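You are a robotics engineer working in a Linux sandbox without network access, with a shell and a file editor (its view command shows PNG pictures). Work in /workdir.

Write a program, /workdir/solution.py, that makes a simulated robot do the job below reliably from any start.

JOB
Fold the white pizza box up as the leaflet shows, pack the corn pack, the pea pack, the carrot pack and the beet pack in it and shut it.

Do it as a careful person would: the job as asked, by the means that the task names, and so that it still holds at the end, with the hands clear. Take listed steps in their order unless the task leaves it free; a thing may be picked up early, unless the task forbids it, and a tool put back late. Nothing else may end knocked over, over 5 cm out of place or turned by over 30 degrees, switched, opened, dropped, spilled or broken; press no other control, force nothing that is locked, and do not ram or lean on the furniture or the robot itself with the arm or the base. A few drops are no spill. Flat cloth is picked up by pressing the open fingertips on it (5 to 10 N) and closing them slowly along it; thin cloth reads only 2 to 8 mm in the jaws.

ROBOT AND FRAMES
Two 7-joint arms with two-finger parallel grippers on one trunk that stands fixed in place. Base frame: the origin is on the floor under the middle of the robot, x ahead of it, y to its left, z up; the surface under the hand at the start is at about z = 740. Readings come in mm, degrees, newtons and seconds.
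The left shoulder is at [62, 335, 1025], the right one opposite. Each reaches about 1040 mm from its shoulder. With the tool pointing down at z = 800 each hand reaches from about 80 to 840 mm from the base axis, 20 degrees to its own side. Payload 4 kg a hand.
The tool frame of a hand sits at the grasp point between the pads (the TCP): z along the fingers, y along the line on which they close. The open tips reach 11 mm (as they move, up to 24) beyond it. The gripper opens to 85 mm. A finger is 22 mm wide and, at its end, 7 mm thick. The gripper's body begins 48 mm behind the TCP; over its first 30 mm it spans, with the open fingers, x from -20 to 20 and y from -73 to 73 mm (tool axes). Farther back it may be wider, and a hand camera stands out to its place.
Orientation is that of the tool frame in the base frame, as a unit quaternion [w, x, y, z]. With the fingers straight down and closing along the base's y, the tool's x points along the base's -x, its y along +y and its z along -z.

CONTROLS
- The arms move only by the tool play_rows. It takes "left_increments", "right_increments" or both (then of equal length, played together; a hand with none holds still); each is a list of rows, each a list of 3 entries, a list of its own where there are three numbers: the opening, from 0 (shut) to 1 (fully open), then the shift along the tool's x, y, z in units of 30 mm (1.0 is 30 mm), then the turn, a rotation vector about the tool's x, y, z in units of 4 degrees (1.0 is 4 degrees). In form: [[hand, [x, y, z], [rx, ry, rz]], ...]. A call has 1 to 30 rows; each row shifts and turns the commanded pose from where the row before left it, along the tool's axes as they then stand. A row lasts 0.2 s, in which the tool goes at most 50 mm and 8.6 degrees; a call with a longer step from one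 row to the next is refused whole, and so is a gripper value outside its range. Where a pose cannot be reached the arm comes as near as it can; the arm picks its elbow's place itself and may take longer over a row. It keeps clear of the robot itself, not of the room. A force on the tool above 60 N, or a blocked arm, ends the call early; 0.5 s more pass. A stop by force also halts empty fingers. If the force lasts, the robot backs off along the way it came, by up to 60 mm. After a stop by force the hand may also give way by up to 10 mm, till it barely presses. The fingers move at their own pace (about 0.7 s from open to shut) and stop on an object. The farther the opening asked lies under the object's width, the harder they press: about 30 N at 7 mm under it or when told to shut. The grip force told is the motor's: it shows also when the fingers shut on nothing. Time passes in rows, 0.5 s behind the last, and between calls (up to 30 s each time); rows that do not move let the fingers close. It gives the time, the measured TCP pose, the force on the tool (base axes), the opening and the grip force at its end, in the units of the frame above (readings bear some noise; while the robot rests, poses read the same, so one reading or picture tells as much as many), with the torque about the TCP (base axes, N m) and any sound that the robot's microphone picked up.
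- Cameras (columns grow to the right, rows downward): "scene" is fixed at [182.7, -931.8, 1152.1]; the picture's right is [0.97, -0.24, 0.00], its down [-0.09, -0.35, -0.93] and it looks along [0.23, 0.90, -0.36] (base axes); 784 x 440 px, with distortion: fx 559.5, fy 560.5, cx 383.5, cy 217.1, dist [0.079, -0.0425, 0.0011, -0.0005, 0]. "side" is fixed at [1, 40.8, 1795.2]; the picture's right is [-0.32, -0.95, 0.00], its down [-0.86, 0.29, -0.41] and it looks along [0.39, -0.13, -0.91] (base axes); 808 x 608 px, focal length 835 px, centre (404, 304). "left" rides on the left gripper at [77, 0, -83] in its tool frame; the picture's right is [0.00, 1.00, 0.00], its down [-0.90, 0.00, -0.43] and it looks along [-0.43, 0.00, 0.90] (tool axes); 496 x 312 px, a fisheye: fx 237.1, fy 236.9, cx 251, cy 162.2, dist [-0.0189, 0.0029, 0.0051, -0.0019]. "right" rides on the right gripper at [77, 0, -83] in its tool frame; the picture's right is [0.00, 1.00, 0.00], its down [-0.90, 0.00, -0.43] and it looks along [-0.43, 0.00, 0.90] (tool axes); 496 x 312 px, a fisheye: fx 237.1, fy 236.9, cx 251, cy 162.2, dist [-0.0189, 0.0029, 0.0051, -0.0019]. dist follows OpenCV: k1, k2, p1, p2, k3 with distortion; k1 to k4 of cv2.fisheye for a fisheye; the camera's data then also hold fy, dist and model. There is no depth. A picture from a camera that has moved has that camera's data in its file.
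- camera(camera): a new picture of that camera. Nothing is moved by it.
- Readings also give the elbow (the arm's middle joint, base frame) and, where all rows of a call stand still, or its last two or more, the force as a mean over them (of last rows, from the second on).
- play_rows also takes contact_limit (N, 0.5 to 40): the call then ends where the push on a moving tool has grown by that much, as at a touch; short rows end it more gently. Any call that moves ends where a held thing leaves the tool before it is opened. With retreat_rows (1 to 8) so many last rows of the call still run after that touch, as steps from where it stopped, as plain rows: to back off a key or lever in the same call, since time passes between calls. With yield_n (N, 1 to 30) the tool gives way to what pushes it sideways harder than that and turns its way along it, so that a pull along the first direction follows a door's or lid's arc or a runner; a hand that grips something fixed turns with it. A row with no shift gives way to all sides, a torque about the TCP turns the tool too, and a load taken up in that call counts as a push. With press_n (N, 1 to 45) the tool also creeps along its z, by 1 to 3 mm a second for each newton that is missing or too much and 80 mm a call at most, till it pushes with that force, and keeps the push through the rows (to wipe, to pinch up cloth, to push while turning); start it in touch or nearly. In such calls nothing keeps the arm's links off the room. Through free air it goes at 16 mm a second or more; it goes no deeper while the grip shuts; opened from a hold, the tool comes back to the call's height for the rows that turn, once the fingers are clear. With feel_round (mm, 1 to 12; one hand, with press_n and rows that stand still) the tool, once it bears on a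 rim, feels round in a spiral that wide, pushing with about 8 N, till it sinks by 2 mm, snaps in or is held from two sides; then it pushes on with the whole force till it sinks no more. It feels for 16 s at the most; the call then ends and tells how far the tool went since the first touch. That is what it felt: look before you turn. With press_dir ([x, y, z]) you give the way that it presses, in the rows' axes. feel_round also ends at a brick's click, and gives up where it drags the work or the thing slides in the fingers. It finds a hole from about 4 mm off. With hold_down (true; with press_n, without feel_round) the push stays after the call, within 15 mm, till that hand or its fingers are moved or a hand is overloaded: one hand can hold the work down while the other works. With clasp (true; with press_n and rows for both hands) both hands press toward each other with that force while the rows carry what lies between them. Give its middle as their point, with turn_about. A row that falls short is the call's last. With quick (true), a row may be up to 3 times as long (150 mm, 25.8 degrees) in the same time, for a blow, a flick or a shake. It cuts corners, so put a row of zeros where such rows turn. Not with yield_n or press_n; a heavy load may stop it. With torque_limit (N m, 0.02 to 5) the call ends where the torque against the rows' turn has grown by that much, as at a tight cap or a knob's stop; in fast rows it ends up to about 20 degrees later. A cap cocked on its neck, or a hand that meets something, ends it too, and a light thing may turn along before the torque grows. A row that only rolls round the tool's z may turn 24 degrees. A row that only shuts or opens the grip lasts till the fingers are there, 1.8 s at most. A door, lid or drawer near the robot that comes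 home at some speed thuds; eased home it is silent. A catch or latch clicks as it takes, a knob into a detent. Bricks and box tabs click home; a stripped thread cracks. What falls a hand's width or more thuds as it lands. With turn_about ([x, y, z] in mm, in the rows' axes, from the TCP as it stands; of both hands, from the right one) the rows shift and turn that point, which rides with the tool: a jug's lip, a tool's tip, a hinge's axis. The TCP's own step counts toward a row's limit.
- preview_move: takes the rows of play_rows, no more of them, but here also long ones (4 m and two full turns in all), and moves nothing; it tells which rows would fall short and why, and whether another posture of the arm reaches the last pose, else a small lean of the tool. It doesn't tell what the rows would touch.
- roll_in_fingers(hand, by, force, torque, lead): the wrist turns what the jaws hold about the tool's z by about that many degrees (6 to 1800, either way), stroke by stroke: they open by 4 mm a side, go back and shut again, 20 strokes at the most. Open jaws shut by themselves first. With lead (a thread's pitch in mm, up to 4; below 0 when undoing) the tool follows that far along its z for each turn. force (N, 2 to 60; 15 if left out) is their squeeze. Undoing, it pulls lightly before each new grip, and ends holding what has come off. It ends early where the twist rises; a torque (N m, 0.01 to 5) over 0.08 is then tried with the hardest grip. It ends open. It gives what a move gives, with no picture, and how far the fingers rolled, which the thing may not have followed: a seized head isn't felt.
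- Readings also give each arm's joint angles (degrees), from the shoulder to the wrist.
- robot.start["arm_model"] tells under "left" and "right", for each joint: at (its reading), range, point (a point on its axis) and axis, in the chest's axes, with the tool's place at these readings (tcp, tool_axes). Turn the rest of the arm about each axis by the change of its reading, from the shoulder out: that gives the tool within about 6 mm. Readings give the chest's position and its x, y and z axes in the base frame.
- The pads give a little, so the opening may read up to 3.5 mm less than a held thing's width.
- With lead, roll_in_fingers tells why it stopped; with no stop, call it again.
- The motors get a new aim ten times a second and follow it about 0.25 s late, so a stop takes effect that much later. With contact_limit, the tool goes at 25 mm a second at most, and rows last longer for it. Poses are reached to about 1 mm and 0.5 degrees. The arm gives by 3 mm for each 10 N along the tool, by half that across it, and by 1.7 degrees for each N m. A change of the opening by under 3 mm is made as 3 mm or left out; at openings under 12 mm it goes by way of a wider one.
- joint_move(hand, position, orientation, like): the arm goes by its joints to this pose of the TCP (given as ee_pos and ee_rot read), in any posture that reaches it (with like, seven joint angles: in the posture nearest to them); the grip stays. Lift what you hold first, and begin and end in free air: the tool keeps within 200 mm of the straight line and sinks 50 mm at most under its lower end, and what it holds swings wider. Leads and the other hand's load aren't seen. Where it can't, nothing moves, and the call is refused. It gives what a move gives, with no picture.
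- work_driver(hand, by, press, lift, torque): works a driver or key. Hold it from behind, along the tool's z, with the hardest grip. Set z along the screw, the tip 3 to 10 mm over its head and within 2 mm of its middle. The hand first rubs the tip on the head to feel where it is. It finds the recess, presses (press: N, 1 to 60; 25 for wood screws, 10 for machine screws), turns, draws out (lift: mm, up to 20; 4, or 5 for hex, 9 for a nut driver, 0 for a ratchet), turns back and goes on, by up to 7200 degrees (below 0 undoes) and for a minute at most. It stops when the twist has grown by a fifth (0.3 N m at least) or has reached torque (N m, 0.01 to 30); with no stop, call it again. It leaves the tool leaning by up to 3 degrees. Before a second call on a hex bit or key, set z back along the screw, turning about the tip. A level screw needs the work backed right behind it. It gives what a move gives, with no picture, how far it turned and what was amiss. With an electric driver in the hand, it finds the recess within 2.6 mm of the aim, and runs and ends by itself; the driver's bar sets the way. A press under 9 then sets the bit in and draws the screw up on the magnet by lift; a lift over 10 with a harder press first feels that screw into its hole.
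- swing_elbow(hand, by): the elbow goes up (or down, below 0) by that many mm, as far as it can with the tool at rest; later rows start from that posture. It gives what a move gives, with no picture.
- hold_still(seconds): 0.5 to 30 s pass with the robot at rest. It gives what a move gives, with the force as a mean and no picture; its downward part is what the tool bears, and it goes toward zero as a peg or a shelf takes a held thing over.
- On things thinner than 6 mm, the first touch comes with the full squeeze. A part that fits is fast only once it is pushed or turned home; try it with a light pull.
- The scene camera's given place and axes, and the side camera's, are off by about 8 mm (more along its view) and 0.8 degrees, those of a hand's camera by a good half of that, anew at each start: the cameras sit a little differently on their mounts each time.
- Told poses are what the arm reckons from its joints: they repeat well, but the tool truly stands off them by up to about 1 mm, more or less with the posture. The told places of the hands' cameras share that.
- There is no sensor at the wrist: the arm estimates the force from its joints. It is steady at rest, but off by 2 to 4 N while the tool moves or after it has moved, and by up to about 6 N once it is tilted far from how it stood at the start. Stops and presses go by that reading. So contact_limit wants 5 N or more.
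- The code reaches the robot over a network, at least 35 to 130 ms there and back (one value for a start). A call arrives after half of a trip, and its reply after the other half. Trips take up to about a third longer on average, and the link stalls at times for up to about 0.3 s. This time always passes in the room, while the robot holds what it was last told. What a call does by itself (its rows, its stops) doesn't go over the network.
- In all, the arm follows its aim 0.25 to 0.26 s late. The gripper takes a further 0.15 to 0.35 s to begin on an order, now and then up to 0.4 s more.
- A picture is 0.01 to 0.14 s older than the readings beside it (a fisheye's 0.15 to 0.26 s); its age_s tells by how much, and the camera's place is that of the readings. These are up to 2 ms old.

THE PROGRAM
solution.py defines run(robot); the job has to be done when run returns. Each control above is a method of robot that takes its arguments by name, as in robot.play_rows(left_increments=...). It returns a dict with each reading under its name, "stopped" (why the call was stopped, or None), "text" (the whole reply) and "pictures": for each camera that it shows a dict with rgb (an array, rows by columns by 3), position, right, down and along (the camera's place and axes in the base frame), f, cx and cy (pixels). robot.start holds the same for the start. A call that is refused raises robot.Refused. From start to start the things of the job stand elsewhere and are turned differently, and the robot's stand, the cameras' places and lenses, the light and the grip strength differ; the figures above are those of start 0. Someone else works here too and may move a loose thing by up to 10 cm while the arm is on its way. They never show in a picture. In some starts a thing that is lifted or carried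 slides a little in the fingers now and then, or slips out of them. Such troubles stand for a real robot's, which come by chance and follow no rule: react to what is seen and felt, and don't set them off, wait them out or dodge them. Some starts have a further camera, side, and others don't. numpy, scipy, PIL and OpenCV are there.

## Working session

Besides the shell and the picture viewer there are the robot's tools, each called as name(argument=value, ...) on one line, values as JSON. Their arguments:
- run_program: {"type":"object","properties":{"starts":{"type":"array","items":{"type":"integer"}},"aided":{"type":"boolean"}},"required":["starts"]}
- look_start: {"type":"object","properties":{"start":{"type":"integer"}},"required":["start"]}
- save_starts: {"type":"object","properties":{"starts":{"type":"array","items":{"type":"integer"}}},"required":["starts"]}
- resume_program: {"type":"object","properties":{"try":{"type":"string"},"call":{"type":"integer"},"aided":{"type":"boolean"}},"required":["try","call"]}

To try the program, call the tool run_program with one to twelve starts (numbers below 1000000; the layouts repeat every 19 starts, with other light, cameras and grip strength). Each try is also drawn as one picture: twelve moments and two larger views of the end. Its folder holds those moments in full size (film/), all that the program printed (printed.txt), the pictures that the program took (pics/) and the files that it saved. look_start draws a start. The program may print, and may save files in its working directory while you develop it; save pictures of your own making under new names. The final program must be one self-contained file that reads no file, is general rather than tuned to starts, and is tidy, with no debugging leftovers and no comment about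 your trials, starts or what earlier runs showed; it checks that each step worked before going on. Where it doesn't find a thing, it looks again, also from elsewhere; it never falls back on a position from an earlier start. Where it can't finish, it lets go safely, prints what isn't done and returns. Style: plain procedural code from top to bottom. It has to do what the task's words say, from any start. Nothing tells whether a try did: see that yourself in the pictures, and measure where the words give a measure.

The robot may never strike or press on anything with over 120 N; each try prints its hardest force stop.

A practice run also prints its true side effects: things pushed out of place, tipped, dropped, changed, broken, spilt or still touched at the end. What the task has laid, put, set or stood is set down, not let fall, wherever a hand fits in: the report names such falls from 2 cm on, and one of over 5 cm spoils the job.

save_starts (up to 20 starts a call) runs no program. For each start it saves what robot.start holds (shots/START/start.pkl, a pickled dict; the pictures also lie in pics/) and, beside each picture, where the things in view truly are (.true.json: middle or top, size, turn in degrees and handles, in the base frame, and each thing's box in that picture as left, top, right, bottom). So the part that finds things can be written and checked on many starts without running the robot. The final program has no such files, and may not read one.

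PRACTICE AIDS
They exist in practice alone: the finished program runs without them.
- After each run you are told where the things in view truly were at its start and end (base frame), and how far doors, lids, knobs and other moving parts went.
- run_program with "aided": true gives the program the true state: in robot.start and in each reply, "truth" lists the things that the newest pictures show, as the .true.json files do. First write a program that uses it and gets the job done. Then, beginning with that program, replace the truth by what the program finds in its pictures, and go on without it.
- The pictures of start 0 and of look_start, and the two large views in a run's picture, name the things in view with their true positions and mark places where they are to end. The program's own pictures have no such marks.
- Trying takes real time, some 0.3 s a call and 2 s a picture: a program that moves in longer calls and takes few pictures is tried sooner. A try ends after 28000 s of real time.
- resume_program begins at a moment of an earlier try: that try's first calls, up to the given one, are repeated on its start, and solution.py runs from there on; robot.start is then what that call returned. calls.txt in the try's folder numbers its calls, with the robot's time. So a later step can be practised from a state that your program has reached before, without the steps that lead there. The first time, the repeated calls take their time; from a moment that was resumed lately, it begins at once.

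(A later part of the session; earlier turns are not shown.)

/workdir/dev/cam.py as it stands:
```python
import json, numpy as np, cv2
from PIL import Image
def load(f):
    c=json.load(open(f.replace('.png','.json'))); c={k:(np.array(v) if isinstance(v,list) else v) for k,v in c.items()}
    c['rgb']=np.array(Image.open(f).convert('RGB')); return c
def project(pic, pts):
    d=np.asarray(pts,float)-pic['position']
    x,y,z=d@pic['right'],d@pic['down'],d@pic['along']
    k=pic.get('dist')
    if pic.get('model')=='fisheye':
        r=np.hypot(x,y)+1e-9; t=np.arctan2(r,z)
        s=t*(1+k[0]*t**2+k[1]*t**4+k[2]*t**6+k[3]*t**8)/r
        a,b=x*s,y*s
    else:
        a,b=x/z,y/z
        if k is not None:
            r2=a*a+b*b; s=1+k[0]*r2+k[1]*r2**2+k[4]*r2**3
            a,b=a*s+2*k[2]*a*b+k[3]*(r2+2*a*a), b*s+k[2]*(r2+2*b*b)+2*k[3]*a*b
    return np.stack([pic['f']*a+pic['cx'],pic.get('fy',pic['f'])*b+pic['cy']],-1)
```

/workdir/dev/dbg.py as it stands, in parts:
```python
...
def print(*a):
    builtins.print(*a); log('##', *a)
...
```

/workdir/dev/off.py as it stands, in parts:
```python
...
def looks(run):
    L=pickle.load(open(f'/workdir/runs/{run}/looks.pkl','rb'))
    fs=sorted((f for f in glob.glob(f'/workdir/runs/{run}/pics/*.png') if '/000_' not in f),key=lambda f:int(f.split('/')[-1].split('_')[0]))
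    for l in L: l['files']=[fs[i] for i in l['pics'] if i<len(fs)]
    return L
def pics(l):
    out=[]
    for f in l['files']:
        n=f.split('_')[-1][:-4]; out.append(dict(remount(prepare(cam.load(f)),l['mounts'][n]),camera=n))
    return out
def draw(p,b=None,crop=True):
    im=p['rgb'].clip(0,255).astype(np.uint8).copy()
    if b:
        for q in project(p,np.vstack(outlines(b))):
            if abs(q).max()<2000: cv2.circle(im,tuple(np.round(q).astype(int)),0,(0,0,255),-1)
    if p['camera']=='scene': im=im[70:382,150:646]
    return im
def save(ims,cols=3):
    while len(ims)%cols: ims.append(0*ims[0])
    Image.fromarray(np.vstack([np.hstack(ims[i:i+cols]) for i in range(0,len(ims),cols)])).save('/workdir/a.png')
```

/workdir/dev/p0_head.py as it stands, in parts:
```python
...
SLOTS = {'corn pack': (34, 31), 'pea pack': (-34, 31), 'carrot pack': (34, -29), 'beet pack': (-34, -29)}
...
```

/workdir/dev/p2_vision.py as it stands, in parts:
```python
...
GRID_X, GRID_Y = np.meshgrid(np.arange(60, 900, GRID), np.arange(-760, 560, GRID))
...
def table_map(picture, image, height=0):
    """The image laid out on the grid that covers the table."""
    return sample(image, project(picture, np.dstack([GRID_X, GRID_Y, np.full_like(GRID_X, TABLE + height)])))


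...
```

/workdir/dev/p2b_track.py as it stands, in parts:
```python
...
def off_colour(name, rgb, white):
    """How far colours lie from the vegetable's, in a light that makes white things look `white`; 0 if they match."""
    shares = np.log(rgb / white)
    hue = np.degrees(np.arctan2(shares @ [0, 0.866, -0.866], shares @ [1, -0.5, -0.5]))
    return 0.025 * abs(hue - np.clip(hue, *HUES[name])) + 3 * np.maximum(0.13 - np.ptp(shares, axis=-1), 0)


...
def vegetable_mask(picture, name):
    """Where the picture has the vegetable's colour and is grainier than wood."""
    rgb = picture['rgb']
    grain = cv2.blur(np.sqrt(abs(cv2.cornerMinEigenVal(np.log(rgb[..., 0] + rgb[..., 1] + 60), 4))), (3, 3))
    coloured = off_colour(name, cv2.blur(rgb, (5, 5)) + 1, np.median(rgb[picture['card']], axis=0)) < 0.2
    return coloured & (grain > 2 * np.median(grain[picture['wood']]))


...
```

```bash
cd /workdir && head -c 29000 dev/p3_steps.py
```

```text
# ---------------------------------------------------------------- getting ready

def survey_pose(hand, heading, height, lean=0):
    side = np.array([*polar(1, heading), 0])
    middle = from_box(75 * V)[1] + (160 if hand == 'left' else -160)
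    return Pose([420, middle, TABLE + height] - 15 * side, tool(side, -side, lean), 85)


def overview():
    """Takes both hands high over the table and returns what all cameras see from there."""
    for hand in HANDS:
        position, rotation, opening = state.command[hand]
        inboard = np.clip(position, [0, -450, TABLE + 260], [450, 260, 2000])
        go(hand, Pose(np.r_[position[:2], inboard[2]], rotation, opening), Pose(inboard, rotation, opening))
    rightward = state.command['right'].position[1] > survey_pose('right', 0, 0).position[1]
    for hand in HANDS[::-1] if rightward else HANDS:
        swing(hand, survey_pose(hand, 0, 280, 12), UPRIGHT[hand])
    play({hand: [state.command[hand]._replace(opening=85)] for hand in HANDS})
    return look(*CAMERAS)


def survey():
    """Finds the flat blank, and from several views of it the true mount of each camera."""
    for _ in range(3):
        state.mounts = dict.fromkeys(CAMERAS, np.zeros(6))
        pictures = overview()
        box = search_box(pictures, state.box, np.inf, 180)
        for view in ((-85, 150), (0, 130, 20), (80, 150)):
            play({hand: path(hand, [survey_pose(hand, *view)]) for hand in HANDS}, rest=2)
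            pictures += look(*HANDS)
        box, mounts, misses = fit_box(pictures, box, cameras=CAMERAS, spans=(20, 10, 5, 3))
        if np.sum(misses < 1) > 800 and all(fits(picture, box, mounts[picture['camera']]) for picture in pictures):
            state.box, state.mounts = box, mounts
            return
    raise Trouble('the blank is not to be found')


def rock_onto_base():
    """Takes the box that has stayed lying on its back by one side and sets it down on its base."""
    def at(tip, opening, height=30):
        return place(turn(U, -tip) @ [81.5, -90, height] + 86.6 * V, tool(V, V, tip - 25), opening)

    locate('back wall')
    tipped = state.box['back wall']
    travel({'left': at(tipped, 40)}, height=200)
    grip('left', 0)
    go('left', at(tipped / 2, 0), at(0, 0), twist_step=3)
    grip('left', 40)
    go('left', at(0, 40, 130), rest=2)
    locate()
    if state.box['down'] != 'base':
        raise Trouble('the box still lies on its back')


def drag(points):
    """With the hands on their points of the box, turns it and then shifts it: done apart, both slip less."""
    middle = np.mean(list(points.values()), axis=0)
    stations = [dict(zip('xy', from_box(middle) - turn(Z, yaw) @ middle), yaw=yaw)
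                for yaw in np.linspace(state.box['yaw'], state.spot['yaw'], 4)]
    poses = {hand: [] for hand in points}
    for station in [*stations, state.spot]:
        state.box = state.box | station
        for hand, point in points.items():
            poses[hand].append(place(point, tool(-U), 0))
    play({hand: path(hand, poses[hand], step=8, twist_step=4) for hand in points})


def slide_box():
    """Slides the box to the free spot that was chosen, where both hands can work on it."""
    upright = tool(-U)
    for _ in range(8):
        if state.locked:
            grips = {'left': ([0, -83.3, 28], 40)}
        else:
            grips = {'left': ([0, -45, 0], 0), 'right': ([np.clip(from_box(240 * V)[0] - 400, -55, 0), 240, 0], 0)}
        if distance(state.box, state.spot) < 10:
            return
        travel({hand: place(point + 110 * Z, upright, opening) for hand, (point, opening) in grips.items()})
        if locate() > 12 or distance(state.box, state.spot) < 10:
            continue
        for height, step in ((10, 45), (-2, 5)):
            play({hand: path(hand, [place(point + height * Z, upright, opening)], step)
                  for hand, (point, opening) in grips.items()})
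        grip('left', 0)
        drag({hand: point - 2 * Z for hand, (point, _) in grips.items()})
        grip('left', grips['left'][1])
        travel({hand: shifted(hand, 110 * Z) for hand in grips}, height=0)
        locate()
    if distance(state.box, state.spot) > 30:
        raise Trouble('the box cannot be slid to its working place')


# ---------------------------------------------------------------- folding

def check_place(*creases):
    if locate(*creases) > 25 or distance(state.box, state.spot) > 45:
        raise Trouble('the box has been moved')


def hold(hand, u, v, push, brace=0):
    """Holds the card down with the shut fingers of one hand, leaning away from the other hand.

    A raised lid is taken down to the table, which rocks the box onto its back, and kept there hand over hand.
    """
    away = -1 if hand == 'left' else 1
    other = 'right' if hand == 'left' else 'left'

    def at(height, slope=0):
        return place([u, *polar(v - 86.6, slope) + (86.6, height)], tool(V, away * V, 25), 0, (11 * away, 0))

    slope = 0
    if state.box['down'] == 'base':
        slope = state.box['back wall']
        travel({other: place([0, v - 205 * away, 130], tool(V), 85)})
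    travel({hand: at(100, slope)})
    check_place()
    travel({hand: at(8, slope)}, height=0)
    if slope:
        go(hand, at(8, slope / 2), at(8), step=12, rest=2)
        state.box.update({'down': 'lid', 'back wall': slope - 5})
    go(hand, at(-4), step=6)
    press(hand, push)
    if brace:
        go(hand, shifted(hand, brace * U))


def tries(hand, view, name, least):
    """Counts the tries at a crease, until the cameras show that it stays bent by `least`."""
    for count in range(6):
        travel({hand: view}, height=105)
        if locate(name) > 15:
            raise Trouble('the box has been moved')
        if state.box[name] >= least:
            return
        if count < 5:
            yield count
    raise Trouble(f'the {name} does not stay folded')


def crease_poses(hinge, out):
    """Poses of a hand whose outer finger works across a crease, by that fingertip's place from the crease."""
    def at(spot, tilt, opening=85):
        return place_finger(hinge + spot[0] * out + spot[1] * Z, tool(V if out[0] else -U, out, tilt), opening, out)
    return at


def pry(hand, at, out, length, push):
    """Presses a finger's pad against the edge of a flat panel and lifts it by friction. Tells if it came up."""
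    travel({hand: at((length + 7, 10), 3)}, height=105)
    travel({hand: at((length + 7, 4), 3)}, height=0)
    if force(hand)[2] > 7:
        raise Trouble('something lies in the way of the finger')
    idle = force(hand) @ out
    radius = length - 0.6 * push
    go(hand, at((length + 7, -2), 3), at((radius, -2), 3), step=4)
    missing = push - (force(hand) @ out - idle)
    if missing > 1.5:
        radius -= 0.6 * missing
        go(hand, at((radius, -2), 3), step=4)
    for angles, step in (((6, 12, 18), 2), ((24, 30, 36), 2), ((42, 48, 54), 4)):
        go(hand, *[at(polar(radius - min(3, a / 6), a), max(3, a / 3 - 3)) for a in angles], step=step)
    return force(hand) @ out - idle > 3


def fold_up(hand, name, v, peak, least):
    """Bends a side or a wing well past upright, so that it springs back to about upright."""
    piece = PANELS[name]
    at = crease_poses(piece.hinge * piece.out + v * V, piece.out)
    radius = piece.length - 9
    for count in tries(hand, place(65 * piece.out + [0, v, 115], tool(V), 85), name, least):
        if state.box[name] > 25:
            travel({hand: at((piece.length + 7, 15), 15)}, height=105)
        elif not pry(hand, at, piece.out, piece.length, 12 + count):
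            continue
        go(hand, at(polar(radius - 5, 60), 22), at(polar(radius - 6, 73), 20), step=6)
        state.box[name] = 70
        locate()
        go(hand, at(polar(radius + 2, 72), 15), step=8)
        grip(hand, 24)
        go(hand, *[at(polar(radius, a), 20, 24) for a in np.linspace(120, peak, 5)], step=8)
        call('hold_still', seconds=10)
        go(hand, *[at(polar(radius, a), 10, 24) for a in (130, 110, 90, 70)], at((18, 75), 10, 24), step=15)


def turn_ear_in(hand, side, end):
    """Sweeps an ear round its upright crease, low down where it does not tip the side over."""
    s, e = (1 if side == 'near' else -1), (1 if end == 'back' else -1)

    def at(angle, height=None):
        cos, sin = polar(1, angle)
        radius, gap = np.interp(angle, [30, 90], [50, 44]), CARD / 2 + 7 * abs(cos) + 11 * abs(sin)
        lean = np.interp(angle, [-30, 15], [12, 0]) if (side, end) == ('near', 'back') else 0
        return place([s * (84 - radius * sin + gap * cos), e * (83 + radius * cos + gap * sin),
                      height or np.interp(angle, [30, 90], [11, 22])], tool(V, -V, lean), 0)

    for _ in tries(hand, place([60 * s, 90 * e, 105], tool(V), 0), f'{side} {end} ear', 76):
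        travel({hand: at(-30)}, height=105)
        go(hand, *map(at, (-15, 0, 15, 30, 45, *np.linspace(60, 158, 7))), step=12, rest=10)
        go(hand, *map(at, np.linspace(158, 75, 4)), at(75, 80), step=20)


def square_side(hand, side):
    """Pushes a side upright again after the work on its ears has pulled it outward."""
    s = 1 if side == 'near' else -1
    travel({hand: place([115 * s, -30, 30], tool(V), 0)}, height=105)
    go(hand, place([91 * s, -30, 30], tool(V), 0), step=8, rest=3)
    go(hand, place([110 * s, -30, 30], tool(V), 0), step=8)


def fold_sides():
    hold('right', -12, 40, 45, brace=3)
    fold_up('left', 'near side', -30, 146, 72)
    hold('left', 12, -35, 45, brace=-3)
    fold_up('right', 'far side', 35, 146, 72)


def fold_back_ears():
    hold('left', 0, -35, 30)
    for side in ('far', 'near'):
        turn_ear_in('right', side, 'back')


def fold_front_ears():
    hold('right', 0, 35, 30)
    for side in ('far', 'near'):
        turn_ear_in('left', side, 'front')
        square_side('left', side)


def raise_front_wall():
    """Bends the inner wall until its edge stands off the table, then lifts the whole wall by that edge."""
    at, lift = crease_poses(-141 * V, -V), crease_poses(-86.7 * V, -V)
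    for count in tries('left', place([0, -150, 130], tool(-U), 85), 'front wall', 25):
        if not pry('left', at, -V, 49.5, 8 + count):
            continue
        go('left', at(polar(48, 45), 10), at(polar(48, 30), 10), at((58, 12), 15), at((56, 2), 20), step=12)
        arc = [lift(spot, 20) for spot in ((86, 2), (81, 19), (72, 36), (50, 61), (26, 74), (0, 78), (-14, 77))]
        go('left', *arc, step=10, rest=10)
        go('left', *arc[5:2:-1], lift((80, 60), 20), lift((85, 110), 5), step=20)
        state.box['inner wall'] = 14


def roll_inner_wall():
    """With the front wall between the fingers, rolls the inner wall over the ears and down inside."""
    def at(v, z, tilt, opening=46):
        return place_finger([-50, v, z], tool(-U, -V, tilt), opening, V)

    swing('left', at(-175, 130, 45), LEANING)
    go('left', at(-175, 66, 45), rest=3)
    go('left', at(-135, 66, 45), at(-100, 78, 45), at(-66, 79, 45), step=12)
    go('left', at(-56, 73, 45), at(-51.5, 62, 40), at(-51, 50, 35), step=5, twist_step=3)
    # The jaws rise as they close, so that their friction lifts the tabs clear of the base.
    for pose in ((-53.5, 39, 20, 37), (-60, 31, 8, 28), (-74, 32, 0, 18), (-78.3, 34, 0, 10)):
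        go('left', at(*pose), step=5, twist_step=3)
    call('hold_still', seconds=3)
    go('left', at(-78.3, 22, 0, 10), step=2)


def press_tabs_home():
    """While the left hand keeps the rolled wall together, the right one presses it down into its slots."""
    def at(height):
        return place([62, -79, height], tool(V, V, 22), 0)

    travel({'right': at(70)}, height=100)
    go('right', at(54), step=6)
    press('right', 35)
    for push in (35, 45, 45, 50):
        if state.clicks >= 2:
            break
        # The pinch brings the tabs over their slots, but it also brakes the wall until it is let go.
        press('right', 20)
        grip('left', 0, rest=2)
        press('right', push)
        grip('left', 16, rest=8)
    press('right', 48)
    call('hold_still', seconds=2)
    go('right', at(80))
    grip('left', 40, rest=2)
    travel({'right': place([0, 130, 130], tool(V), 85)})
    go('left', place([-50, -83, 120], tool(-U), 40))
    swing('left', place([0, -83, 130], tool(-U), 40), UPRIGHT['left'])


def fold_front_wall():
    hold('right', 0, 35, 30)
    raise_front_wall()
    roll_inner_wall()
    press_tabs_home()
    if not state.clicks:
        raise Trouble('the tabs of the front wall have not clicked home')
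    state.box.update(dict.fromkeys(TRAY, 89.5))
    state.locked = True


def under_lid(wall, lid, along):
    """The point `along` the lid's outer face, with back wall and lid bent by these angles."""
    return np.r_[0, (86.6, 0) + polar(50.4, wall) + polar(along, wall + lid)]


def raise_back_wall(seconds):
    """Pushes back wall and lid upright. If they lie too low for that, the box is first tipped forward."""
    def on_wall(opening, height=28, tip=0):
        return place(turn(U, tip) @ [0, 4.8, height] - 88.1 * V, tool(-U, -V, tip), opening)

    def under(wall, lid, along):
        return place(under_lid(wall, lid, along), tool(V, V, np.interp(wall, [60, 90], [50, 35])), 0, (-11, 0))

    travel({'left': on_wall(40, 130), 'right': place([0, 320, 250], tool(-U), 85)})
    check_place('back wall')
    travel({'left': on_wall(40, 38)}, height=0)
    go('left', on_wall(40, 29), step=5)
    grip('left', 0)
    travel({'right': under(10, 8, 260)}, height=200)
    tip = 20 if state.box['back wall'] < 20 else 0
    go('left', on_wall(0, tip=tip), twist_step=3)
    go('right', under(10, 5, 155), step=20)
    go('left', on_wall(0), twist_step=3)
    stroke = ((18, 12, 145), (30, 15, 145), (48, 15, 130), (64, 14, 90), (78, 10, 60), (89, 8, 40))
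    go('right', *[under(*bend) for bend in stroke], step=20)
    call('hold_still', seconds=seconds)
    go('right', under(70, 8, 70), under(50, 8, 130), under(30, 5, 145), under(15, 0, 155), under(15, 0, 260), step=30)
    grip('left', 40)
    travel({'left': on_wall(40, 130), 'right': place([0, 320, 250], tool(-U), 85)}, height=200)
    check_place('back wall')
    if state.box['back wall'] < 15:
        raise Trouble('the back wall has not come up')


def fold_flap():
    """Leaves the flap short of square: its spring against the front wall is what keeps the lid shut."""
    piece = PANELS['flap']
    at = crease_poses(piece.hinge * V - 35 * U, V)
    for count in tries('right', place([-35, 330, 115], tool(-U), 85), 'flap', 45):
        if state.box['flap'] > 25:
            travel({'right': at((piece.length + 7, 10), 15)}, height=105)
        elif not pry('right', at, V, piece.length, 12 + count):
            continue
        go('right', at(polar(29, 62), 20), *[at(polar(33, a), 15) for a in (75, 85, 100)], step=8)
        call('hold_still', seconds=5)
        go('right', *[at(polar(33, a), 30) for a in (80, 60, 40)], at((45, 70), 20), step=12)


def fold_wings_and_flap():
    hold('right', -15, 280, 45, brace=3)
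    fold_up('left', 'near wing', 208, 160, 87)
    hold('left', 25, 178, 45, brace=-3)
    fold_up('right', 'far wing', 255, 160, 87)
    fold_flap()


# ---------------------------------------------------------------- packing and shutting

def over_pack(pack, height, opening):
    """The left hand across a pack's narrow side, with its tips `height` over the pack's underside.

    Close to the shoulder the hand leans outward, as the elbow does not fold far enough to keep it upright.
    """
    outward = (pack.top - LEFT_SHOULDER) * [1, 1, 0]
    lean = max(0, 255 - np.linalg.norm(outward)) / 6
    rotation = tool([*polar(1, wrap(pack.yaw + 90, 180)), 0], outward, lean)
    return Pose(pack.top + (height - PACK[2]) * Z - tip_reach(PACK[0]) * rotation[:, 2], rotation, opening)


def make_room(pack):
    """Slides the box away from a pack that lies too close to its walls for the hand. Tells if it had to."""
    offset = (pack.top - from_box(np.zeros(3)))[:2]
    gap = offset - np.clip(offset, -86, 86)
    if not 0 < np.linalg.norm(gap) < 58:
        return False
    x, y = from_box(np.zeros(3))[:2] + gap - 75 * unit(gap)
    state.spot = dict(state.spot, x=x, y=y)
    slide_box()
    return True


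def vegetable_share(picture, name, point):
    """How much of the picture round the point shows the vegetable."""
    return sample(vegetable_mask(picture, name), project(picture, point + 4 * np.array([U, V, Z, -U, -V, -Z]))).mean()


def lay_flat(name, pack):
    """Tips a pack that stands on its edge onto the face that has no label."""
    def bareness(side):
        travel({'left': Pose(pack.top + 90 * side - 30 * U + 110 * Z, tool(U), 85)})
        return vegetable_share(look('left')[0], name, pack.top + 9 * side + 8 * Z)

    across = np.array([*polar(1, pack.yaw), 0])
    bare = max((across, -across), key=bareness)
    over = over_pack(pack, 38, 0)
    travel({'left': over._replace(position=over.position - 24 * bare)})
    go('left', over._replace(position=over.position + 10 * bare), step=3, contact_limit=8)


def take_pack(name):
    for height in (75, 110, 140, 90, 120):
        pack = seek_pack(name)
        if make_room(pack):
            continue
        if pack.lies == 'on edge':
            lay_flat(name, pack)
            continue
        travel({'left': over_pack(pack, height, 66)}, height=100)
        if pack.lies == 'label up':
            pack = refine_pack(look('left')[0], pack)
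        if pack:
            break
    else:
        raise Trouble(f'the {name} is not where it seemed to be')
    travel({'left': over_pack(pack, 30, 66)}, height=0)
    go('left', over_pack(pack, 5, 66), step=5, contact_limit=8)
    grip('left', PACK[0] - 4)
    if abs(width('left') - PACK[0]) > 3:
        raise Trouble(f'the {name} is not between the fingers')
    return pack


def lies_in_place(name, lies):
    u, v = SLOTS[name]
    slot = Pack(from_box([u, v, CARD + PACK[2]]), state.box['yaw'] + 90)
    for beside in (20, 80):
        travel({'left': place([u + beside, v, 110], tool(-U), 85)}, height=0)
        picture = look('left')[0]
        if lies == 'label down' and vegetable_share(picture, name, slot.top) > 0.5:
            return True
        pack = refine_pack(picture, slot)
        if pack and abs(pack.top - slot.top).max() < 6 and abs(pack.yaw - slot.yaw) < 8:
            return True
    return False


def put_pack_in(name):
    u, v = SLOTS[name]

    def at(height):
        # In the front row the inner finger first has to get past the pack behind it.
        forward = 4 if v < 0 and height > 15 else 0
        return place([u, v - forward, height], tool(-U), PACK[0])._replace(opening=PACK[0] - 4)

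    pack = take_pack(name)
    for _ in range(4):
        travel({'left': at(75)}, height=95)
        if width('left') < PACK[0] - 3:
            raise Trouble(f'the {name} has slipped out')
        if locate() < 10:
            go('left', at(70), at(18), at(15), at(10.5), step=5, contact_limit=8)
            if measured('left').position[2] < at(20).position[2]:
                break
    else:
        raise Trouble(f'the {name} does not get down to its place')
    grip('left', PACK[0] + 6)
    go('left', shifted('left', 65 * Z), step=15)
    if not lies_in_place(name, pack.lies):
        raise Trouble(f'the {name} does not lie in its place')


def shut_lid():
    """The right hand's two fingers bring back wall and lid over, and the left hand tucks the flap in."""
    def lead(v, z, lean):
        return place_finger([0, v, z], tool(-U, -V, lean), 0, V, back=True)

    def fork(v, z, lean, side):
        return place_finger([0, v, z], tool(-U, V, lean), 85, side)

    travel({'left': place([0, -130, 130], tool(-U), 0)})
    swing('left', lead(-125, 130, 40), LEANING)
    travel({'right': place([0, 320, 250], tool(-U), 85)})
    travel({'left': lead(-15, 110, 40)})
    check_place()
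    go('right', place([0, 390, 200], tool(-U), 85))
    go('left', lead(-115, 100, 40), lead(-110, 44, 48))
    go('left', lead(-89, 44, 48), step=10)
    travel({'right': fork(320, 66, 38, -V)}, height=130)
    go('right', *[fork(*under_lid(wall, 0, 145)[1:], 38, -V) for wall in (20, 32, 44, 56)], step=20)
    go('right', fork(120, 66, 38, -V), fork(80, 66, 36, -V), step=12)
    go('right', fork(57, 76, 34, -V), fork(34, 81, 32, -V), fork(88, 38, 31, V), step=10)
    sprung_back = state.box = state.box | {'back wall': 56, 'lid': 50, 'flap': 64}
    go('left', lead(-120, 44, 48), lead(-125, 105, 25), lead(-98, 103, 25), step=20)
    go('left', lead(-88, 93, 25), lead(-78, 88, 25), lead(-66, 88, 25), step=5)
    leans = np.arange(30, 12, -1)
    tuck = zip(np.interp(leans, [13, 18], [-82, -66]), np.interp(leans, [20, 31], [60, 88]))
    play({'left': [lead(v, z, 25) for v, z in tuck], 'right': [fork(88, 38, lean, V) for lean in leans]})
    go('left', lead(-100, 64, 25), lead(-100, 95, 20), lead(-55, 95, 20), step=15)
    go('left', lead(-55, 52, 20), step=6, rest=15, contact_limit=25)
    go('right', fork(110, 45, 15, V), fork(160, 130, 10, V), step=15)
    go('left', lead(-55, 95, 20), lead(-130, 130, 30), step=15)
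    state.box = sprung_back | {'back wall': 88, 'lid': 93, 'flap': 87}
    locate('lid', pictures=overview())
    if state.box['back wall'] + state.box['lid'] < 171:
        state.box = sprung_back
        raise Trouble('the lid does not stay down')


# ---------------------------------------------------------------- the job

def let_go():
    """Sets down a pack that is still held, frees the card and draws both hands back."""
    if PACK[0] - 3 < width('left') and state.command['left'].opening == PACK[0] - 4:
        go('left', shifted('left', (TABLE + 28 - state.command['left'].position[2]) * Z), step=5, contact_limit=6)
    for hand in HANDS:
        if width(hand) > state.command[hand].opening + 1.5:
            grip(hand, min(85, width(hand) + 15))
    for hand in sorted(HANDS, key=lambda hand: -state.command[hand].position[2]):
        position, rotation, opening = state.command[hand]
        back = max(0, TABLE + 200 - position[2])
        go(hand, Pose(position - back * rotation[:, 2], rotation, opening), step=8)


def do_step(work, preferred, afresh):
    """Does one step. After a mishap it looks at the whole table again and starts that step over."""
    for attempt in range(4):
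        try:
            if attempt or afresh or state.box['down'] != 'base':
                let_go()
                pictures = overview()
                locate(pictures=pictures)
                state.spot = choose_spot(pictures, preferred)
                if state.box['down'] != 'base':
                    rock_onto_base()
                slide_box()
            return work()
        except (Trouble, state.robot.Refused) as trouble:
            print('Setback:', trouble)
    raise Trouble('it went wrong again and again')


def run(robot):
    state.robot, state.reading = robot, robot.start
    state.command, state.clicks, state.locked = {}, 0, False
    state.command = {hand: measured(hand) for hand in HANDS}
    blank_spot, tray_spot, lid_spot = (dict(x=x, y=y, yaw=180) for x, y in ((420, -130), (430, -120), (420, -45)))
    state.box = dict.fromkeys(PANELS, 0) | blank_spot | {'down': 'base'}
    steps = [('fold the sides up', fold_sides, blank_spot),
             ('turn the back ears in', fold_back_ears, tray_spot),
             ('turn the front ears in', fold_front_ears, tray_spot),
             ('fold and lock the front wall', fold_front_wall, tray_spot),
             ('fold the back wall up', partial(raise_back_wall, 0.5), lid_spot),
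             ('fold the wings and the flap', fold_wings_and_flap, lid_spot),
             ('stand the lid up', partial(raise_back_wall, 20), lid_spot),
             *[(f'pack the {name}', partial(put_pack_in, name), lid_spot) for name in SLOTS],
             ('shut the lid', shut_lid, lid_spot)]
    try:
        survey()
        last_spot = None
        while steps:
            _, work, spot = steps[0]
            do_step(work, spot, afresh=spot is not last_spot)
            last_spot = steps.pop(0)[2]
        print('The box is folded, packed and shut.')
    except (Trouble, robot.Refused) as trouble:
        print(f'Giving up: {trouble}. Not done:', ', '.join(step[0] for step in steps))
    try:
        let_go()
    except (Trouble, robot.Refused) as trouble:
        print('The hands are not clear:', trouble)
```

```bash
cd /workdir && cat dev/tedge.py dev/off.py dev/drop.txt rs dev/dbg.py; ls runs | tail -20
```

```text
exec(open('/workdir/dev/off.py').read())
for run,sl in (('060_start209',slice(3,7)),('057_start123',slice(0,6))):
    L=looks(run)[sl]; P=[pics(l)[-1] for l in L]
    for n in SLOTS:
        try: p=find_fallen_pack(P,n); t=L[-1]['T'][n]; print(n,p.lies,(p.top-t['centre'])[:2],round(wrap(p.yaw-t['yaw'],180)))
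        except Trouble as e: print(e)
import sys,glob,time,pickle; sys.path.insert(0,'/workdir/dev')
import cam
from PIL import Image
exec(''.join(open('/workdir/dev/%s.py'%f).read() for f in ('p0_head','p1_motion','p2_vision','p2b_track')))
np.set_printoptions(suppress=True,precision=2,linewidth=200)
AB = {n: ''.join(w[0] for w in n.split()).upper() for n in PANELS} | {'front wall': 'FRW', 'flap': 'FLAP', 'lid': 'LID'}
def looks(run):
    L=pickle.load(open(f'/workdir/runs/{run}/looks.pkl','rb'))
    fs=sorted((f for f in glob.glob(f'/workdir/runs/{run}/pics/*.png') if '/000_' not in f),key=lambda f:int(f.split('/')[-1].split('_')[0]))
    for l in L: l['files']=[fs[i] for i in l['pics'] if i<len(fs)]
    return L
def pics(l):
    out=[]
    for f in l['files']:
        n=f.split('_')[-1][:-4]; out.append(dict(remount(prepare(cam.load(f)),l['mounts'][n]),camera=n))
    return out
def draw(p,b=None,crop=True):
    im=p['rgb'].clip(0,255).astype(np.uint8).copy()
    if b:
        for q in project(p,np.vstack(outlines(b))):
            if abs(q).max()<2000: cv2.circle(im,tuple(np.round(q).astype(int)),0,(0,0,255),-1)
    if p['camera']=='scene': im=im[70:382,150:646]
    return im
def save(ims,cols=3):
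    while len(ims)%cols: ims.append(0*ims[0])
    Image.fromarray(np.vstack([np.hstack(ims[i:i+cols]) for i in range(0,len(ims),cols)])).save('/workdir/a.png')
spot = dict(x=420, y=-45, yaw=180)
for name, u, v, yaw in DROPS:
    try:
        state.spot = spot; slide_box(); take_pack(name)
        travel({'left': place([u, v, 75], turn(Z, yaw) @ tool(-U), PACK[0])._replace(opening=PACK[0] - 4)}, height=95)
        grip('left', 60, rest=5)
        t = D.T[name]; print('DROP', u, v, yaw, '->', to_box(np.array(t['centre'])), t['yaw'], t.get('tilt'))
        do_step(partial(put_pack_in, name), spot, True)
        print('ok', *[to_box(np.array(D.T[n]['centre'])).round() for n in SLOTS])
    except Trouble as e:
        print('FAILED', e); break
#!/usr/bin/env python3
# ./rs RUN CALL 'code' : builds solution.py that resumes with the program's state of that call
import sys,pickle,os,subprocess,textwrap
run,n,code=sys.argv[1],int(sys.argv[2]),sys.argv[3]
p=f'/workdir/runs/{run}/'
if os.path.exists(p+'states.pkl'):
    f=open(p+'states.pkl','rb')
    while True:
        k,st=pickle.load(f)
        if k==n: break
else:
    l=[l for l in pickle.load(open(p+'looks.pkl','rb')) if l['call']<=n and 'after' in l][-1]
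    st=dict(box=l['after'],mounts=l['mounts'],locked=l['locked'],spot=l['spot'],clicks=0,command={})
st['box'].setdefault('down','base')
open('/workdir/dev/_rs.py','w').write(f'''
_run = run
def run(robot):
    vars(state).update(pickle.loads({pickle.dumps(st)!r}))
    D.ncall = {n}; absorb(robot.start)
    state.robot, state.reading = robot, robot.start
    state.command = {{h: Pose(*p) for h, p in state.command.items()}}
    if 'left_ee_pos' not in state.reading: call('hold_still', seconds=0.5)
    state.command = state.command or {{h: measured(h) for h in HANDS}}
'''+textwrap.indent(code,'    ')+'\n')
subprocess.run(['/workdir/mk','_rs.py'])


# ================= DEV ONLY
import builtins, pickle, sys, time
np.set_printoptions(suppress=True, precision=1, linewidth=200)
D = SimpleNamespace(T={}, looks=[], npic=0, ncall=0, old={}, last=[], fn='')
SHORT = {'far side': 'left side', 'near side': 'right side', 'far front ear': 'left front ear', 'near front ear': 'right front ear', 'far back ear': 'left back ear', 'near back ear': 'right back ear', 'front wall': 'front wall', 'wall top': 'wall top', 'inner wall': 'inner wall', 'back wall': 'back wall', 'lid': 'lid', 'far wing': 'left lid wing', 'near wing': 'right lid wing', 'flap': 'lid flap'}
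AB = {n: ''.join(w[0] for w in n.split()).upper() for n in SHORT} | {'front wall': 'FRW', 'flap': 'FLAP', 'lid': 'LID'}
def to_box(point): return (point - from_box(np.zeros(3))) @ turn(Z, state.box['yaw'])
def log(*a):
    with open('log.txt', 'a') as f: builtins.print(*a, file=f)
def print(*a):
    builtins.print(*a); log('##', *a)
def absorb(r):
    for t in r.get('truth') or []: D.T[t['name'].replace('white pizza box', 'box')] = dict(t, n=D.ncall)
def true_box():
    if 'box' not in D.T: return None
    b = D.T['box']
    return dict(base=0, down='lid' if b.get('tilt', 0) > 15 else 'base', x=b['centre'][0], y=b['centre'][1] + 86.6 * (1 - np.cos(np.radians(b.get('tilt', 0)))), yaw=b['yaw'] % 360, **{n: D.T.get('box ' + t, {}).get('now', 0) for n, t in SHORT.items()})
def tru():
    b = true_box()
    if not b: return ''
    now = {AB[n]: round(b[n]) for n in SHORT}; now['box'] = '%d,%d/%d/t%d' % (b['x'], b['y'], b['yaw'], D.T['box'].get('tilt', 0))
    for n in SLOTS:
        if n in D.T and 'shut' not in D.fn: now[n[:4]] = '%d,%d,%d/%d/%d' % (*D.T[n]['centre'], D.T[n]['yaw'], D.T[n].get('tilt', 0))
    t = ' '.join('%s=%s' % (k, v) for k, v in now.items() if D.old.get(k, 0) != v); D.old = now
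    return t
_call = call
def call(control, **kw):
    if not D.ncall: absorb(state.robot.start)
    D.ncall += 1
    r = _call(control, **kw); absorb(r)
    with open('states.pkl', 'ab') as f: pickle.dump((D.ncall, {k: ({h: tuple(p) for h, p in v.items()} if k == 'command' else v) for k, v in vars(state).items() if k not in ('robot', 'reading')}), f)
    if control == 'camera':
        D.last.append(D.npic); D.npic += 1; return r
    f = sys._getframe(1)
    while f.f_code.co_name in ('play', 'go', 'grip', 'travel', 'swing', 'press'): f = f.f_back
    D.fn = f.f_code.co_name
    fm = lambda v: ','.join('%.0f' % x for x in v)
    s = ''
    for h in HANDS:
        if h + '_increments' in kw or kw.get('hand') == h:
            m = measured(h)
            s += ' %s tip %s F %s w%.1f' % (h[0].upper(), fm(to_box(m.position + m.rotation[:, 2] * tip_reach(width(h)))), fm(force(h)), width(h))
            if control == 'joint_move': s += ' q ' + fm(r[h + '_joint angles'])
    if r['left_elbow'][1] > 370: s += ' ELBOW %d' % r['left_elbow'][1]
    log('%d %.0fs %s:%d' % (D.ncall, r['clock'], f.f_code.co_name, f.f_lineno - f.f_code.co_firstlineno) + s, tru(), *re.findall('heard:.*', r['text']), ('STOP ' + r['stopped'][:90]) if r.get('stopped') else '', *re.findall('out of reach.*', r['text']))
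    return r
def keep(kind, **kw):
    D.looks.append(dict(kind=kind, call=D.ncall, pics=D.last[-3:], truth=true_box(), T={k: v for k, v in D.T.items() if 'pack' in k}, age={n: D.ncall - D.T.get('box ' + t, {}).get('n', 0) for n, t in SHORT.items()}, mounts=dict(state.mounts), locked=state.locked, spot=getattr(state, 'spot', None), **kw))
    pickle.dump(D.looks, open('looks.pkl', 'wb'))
_locate = globals().get('locate'); _find_pack = refine_pack
def locate(*names, pictures=None):
    pictures = pictures or look(*CAMERAS)
    before = dict(state.box); t0 = time.process_time()
    keep('box', names=names, before=before)
    t = true_box()
    if _locate:
        moved = _locate(*names, pictures=pictures)
    else:
        state.box = t; moved = distance(before, t)
    b = D.looks[-1]['after'] = dict(state.box)
    err = ' err %.1f,%.1f/%.1f ' % (b['x'] - t['x'], b['y'] - t['y'], b['yaw'] - t['yaw']) + ' '.join('%s%+.0f' % (AB[n], b[n] - t[n]) for n in SHORT if abs(b[n] - t[n]) > 4 and D.looks[-1]['age'][n] < 4) if t else ''
    log('  LOOK %d %.1f,%.1f/%.1f moved %.1f' % (len(D.looks) - 1, b['x'], b['y'], b['yaw'], moved), *['%s:%.0f' % (AB[n], b[n]) for n in names], err, 'ONBACK' * (b['down'] == 'lid'), '(%.1fs)' % (time.process_time() - t0), tru())
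    return moved
_seek = seek_pack
def seek_pack(name):
    D.name = name; p = _seek(name)
    if p.lies != 'label up': log('  FALLEN', p, tru())
    return p
def refine_pack(picture, near, *a):
    name = D.name
    keep('pack', name=name, before=dict(state.box), near=(near, *a))
    p = _find_pack(picture, near, *a); t = D.T.get(name)
    log('  PACK %d' % (len(D.looks) - 1), name, p and '%.1f,%.1f/%d s%.2f' % (*p.top[:2], p.yaw, p.score), p and t and 'err %.1f,%.1f/%.0f' % (*(p.top - t['centre'])[:2], wrap(p.yaw - t['yaw'], 180)), tru())
    return p
_choose = choose_spot
def choose_spot(*a):
    s = _choose(*a); log('  SPOT', s['x'], s['y'], 'mounts', *state.mounts.values()); return s
050_start125
051_start125
052_start128
053_start128
054_start125
055_start128
056_start119
057_start123
058_start200
058_start201
058_start202
058_start203
058_start204
058_start205
058_start206
058_start207
058_start208
058_start209
059_start209
060_start209
```

```bash
cd /workdir && cat > dev/tedge2.py <<'E'
exec(open('/workdir/dev/off.py').read())
L=looks('060_start209'); print(len(L),[(l['kind'],l['call']) for l in L])
L=L[3:7]; P=[pics(l)[-1] for l in L]
print(L[-1]['T']['carrot pack'])
ims=[]
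for p in P:
    im=draw(p); ims.append(im.copy())
    for n,c in zip(SLOTS,((255,255,0),(0,255,0),(255,0,0),(255,0,255))): im[vegetable_mask(p,n)]=c
    ims.append(im)
save(ims,4)
for n in SLOTS:
    votes = sum(table_map(p, vegetable_mask(p, n), 14) for p in P); votes=cv2.GaussianBlur(votes,(0,0),0.8)
    i=np.argmax(votes); print(n,votes.max(),GRID_X.flat[i],GRID_Y.flat[i])
E
python3 dev/tedge2.py; tail -22 runs/060_start209/log.txt; tail -22 runs/060_start209/calls.txt | cut -c1-100
```

```text
86 [('pack', 478), ('pack', 480), ('box', 495), ('pack', 497), ('pack', 499), ('pack', 501), ('pack', 503), ('pack', 505), ('box', 512), ('pack', 517), ('pack', 519), ('pack', 521), ('box', 536), ('pack', 538), ('pack', 540), ('pack', 542), ('pack', 544), ('pack', 546), ('pack', 548), ('pack', 550), ('pack', 552), ('pack', 554), ('pack', 556), ('pack', 558), ('pack', 560), ('pack', 562), ('pack', 564), ('pack', 566), ('box', 576), ('pack', 578), ('pack', 580), ('pack', 582), ('pack', 584), ('pack', 586), ('pack', 588), ('pack', 590), ('pack', 592), ('pack', 594), ('pack', 596), ('pack', 598), ('pack', 600), ('pack', 602), ('pack', 604), ('pack', 606), ('pack', 608), ('pack', 610), ('pack', 612), ('pack', 614), ('pack', 616), ('box', 626), ('pack', 628), ('pack', 630), ('pack', 632), ('pack', 634), ('pack', 636), ('pack', 638), ('pack', 640), ('pack', 642), ('pack', 644), ('pack', 646), ('pack', 648), ('pack', 650), ('pack', 652), ('pack', 654), ('box', 667), ('pack', 669), ('pack', 671), ('pack', 673), ('pack', 675), ('pack', 677), ('pack', 679), ('pack', 681), ('pack', 683), ('pack', 685), ('pack', 687), ('pack', 689), ('pack', 691), ('pack', 693), ('pack', 695), ('pack', 697), ('pack', 699), ('pack', 701), ('pack', 703), ('pack', 705), ('pack', 707), ('pack', 709)]
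{'name': 'carrot pack', 'centre': [427.0, 70.0, 763.0], 'size': [47.0, 61.0, 18.0], 'yaw': 89.0, 'tilt': 90, 'foot_top_z': [740.0, 787.0], 'n': 503}
corn pack 3.996131 416.0 -60.0
pea pack 3.999889 476.0 -64.0
carrot pack 3.9979548 424.0 64.0
beet pack 3.9980726 448.0 152.0
690 1139s seek_pack:4 L tip 22,39,200 F -0,-0,-1 w84.8  
  PACK 76 carrot pack None None 
692 1143s seek_pack:4 L tip 14,-242,248 F 1,1,-0 w84.8  
  PACK 77 carrot pack 587.9,-19.7/82 s0.68 err 160.9,-89.7/-7 
694 1148s take_pack:5 L tip -164,-23,116 F -0,1,-0 w66.0  
  PACK 78 carrot pack None None 
696 1151s seek_pack:4 L tip 15,-241,199 F 1,1,-0 w84.8  
  PACK 79 carrot pack None None 
698 1154s seek_pack:4 L tip 84,-271,199 F 1,0,-0 w84.8  
  PACK 80 carrot pack None None 
700 1158s seek_pack:4 L tip 22,-92,198 F 1,0,-2 w84.8  
  PACK 81 carrot pack None None 
702 1162s seek_pack:4 L tip -35,-302,200 F 2,-0,-1 w84.8  
  PACK 82 carrot pack None None 
704 1166s seek_pack:4 L tip 23,38,199 F 1,1,-0 w84.8  
  PACK 83 carrot pack None None 
706 1171s seek_pack:4 L tip 14,-242,248 F -0,0,-0 w84.8  
  PACK 84 carrot pack 588.3,-15.7/81 s0.68 err 161.3,-85.7/-8 
708 1175s take_pack:5 L tip -164,-27,147 F 0,0,-0 w66.0  
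  PACK 85 carrot pack None None 
## Setback: the carrot pack is not where it seemed to be
## FAILED it went wrong again and again
688 1134.4 s play_rows
689 1134.5 s camera
690 1139.0 s play_rows
691 1139.1 s camera
692 1143.2 s play_rows
693 1143.3 s camera
694 1147.6 s play_rows
695 1147.7 s camera
696 1150.8 s play_rows
697 1151.0 s camera
698 1154.2 s play_rows
699 1154.3 s camera
700 1158.0 s play_rows
701 1158.2 s camera
702 1162.0 s play_rows
703 1162.1 s camera
704 1166.5 s play_rows
705 1166.6 s camera
706 1170.8 s play_rows
707 1170.9 s camera
708 1175.1 s play_rows
709 1175.2 s camera
```

View /workdir/a.png

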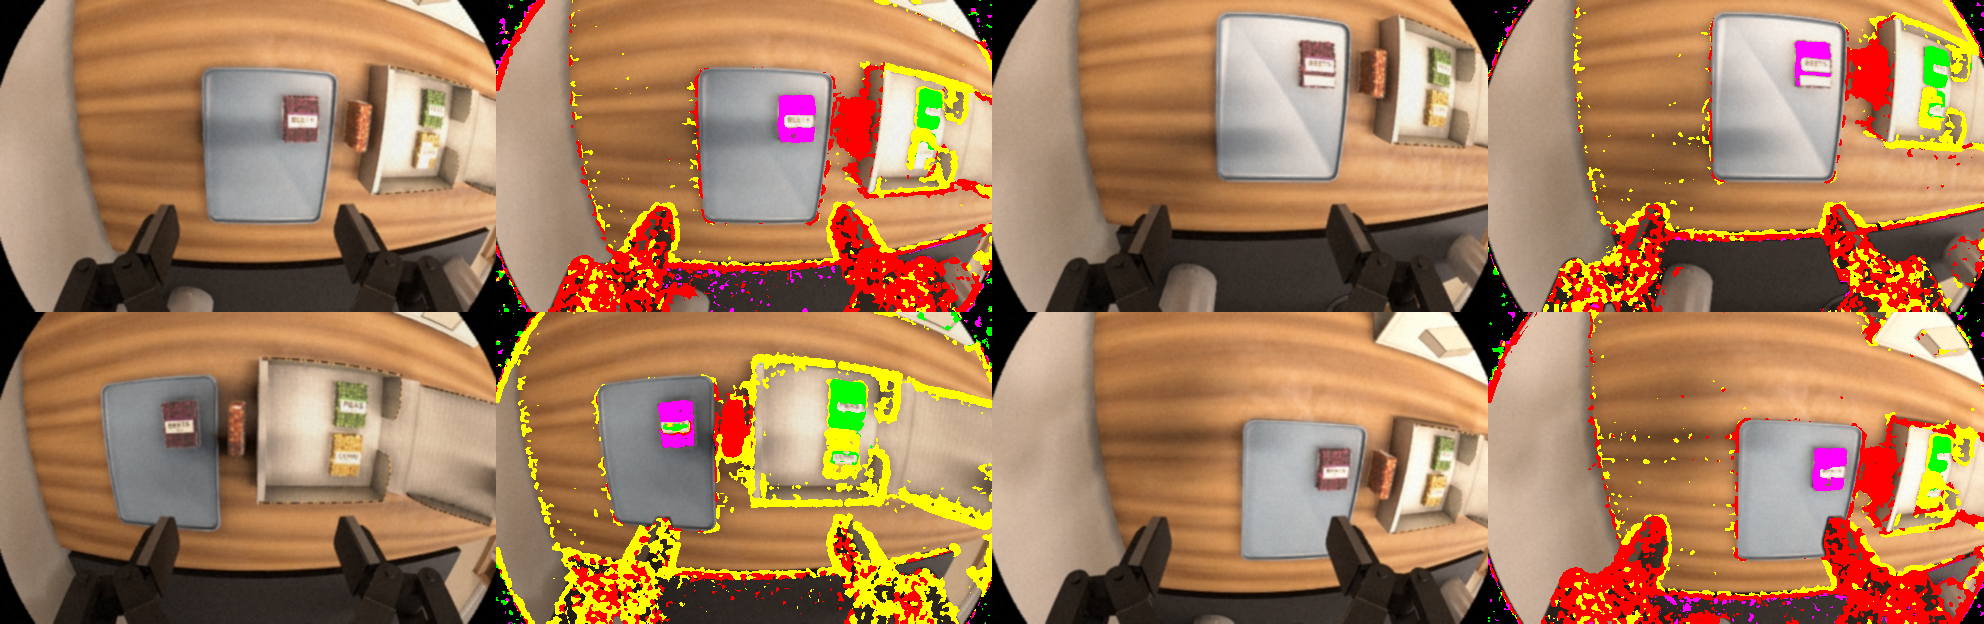

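```bash
cd /workdir && cat > dev/tedge2.py <<'E'
exec(open('/workdir/dev/off.py').read())
def vegetable_mask(picture, name):
    rgb = picture['rgb']
    grain = cv2.blur(np.sqrt(abs(cv2.cornerMinEigenVal(np.sqrt(rgb[..., 0] + rgb[..., 1]), 4))), (3, 3))
    coloured = off_colour(name, cv2.blur(rgb, (5, 5)) + 1, np.median(rgb[picture['card']], axis=0)) < 0.1
    return coloured & (grain > 2.5 * np.median(grain[picture['wood']]))
L=looks('060_start209'); L2=looks('057_start123'); L3=[l for l in looks('058_start204') if l['kind']=='pack']; L4=[l for l in looks('058_start201') if l['kind']=='pack']
P=[pics(l)[-1] for l in L[3:7]+L2[:2]+L3[:3]+L4[:3]]
ims=[]
for p in P:
    im=draw(p)
    for n,c in zip(SLOTS,((255,255,0),(0,255,0),(255,0,0),(255,0,255))): im[vegetable_mask(p,n)]=c
    ims.append(im)
save(ims,4)
E
python3 dev/tedge2.py
```

```text
(no output)
```

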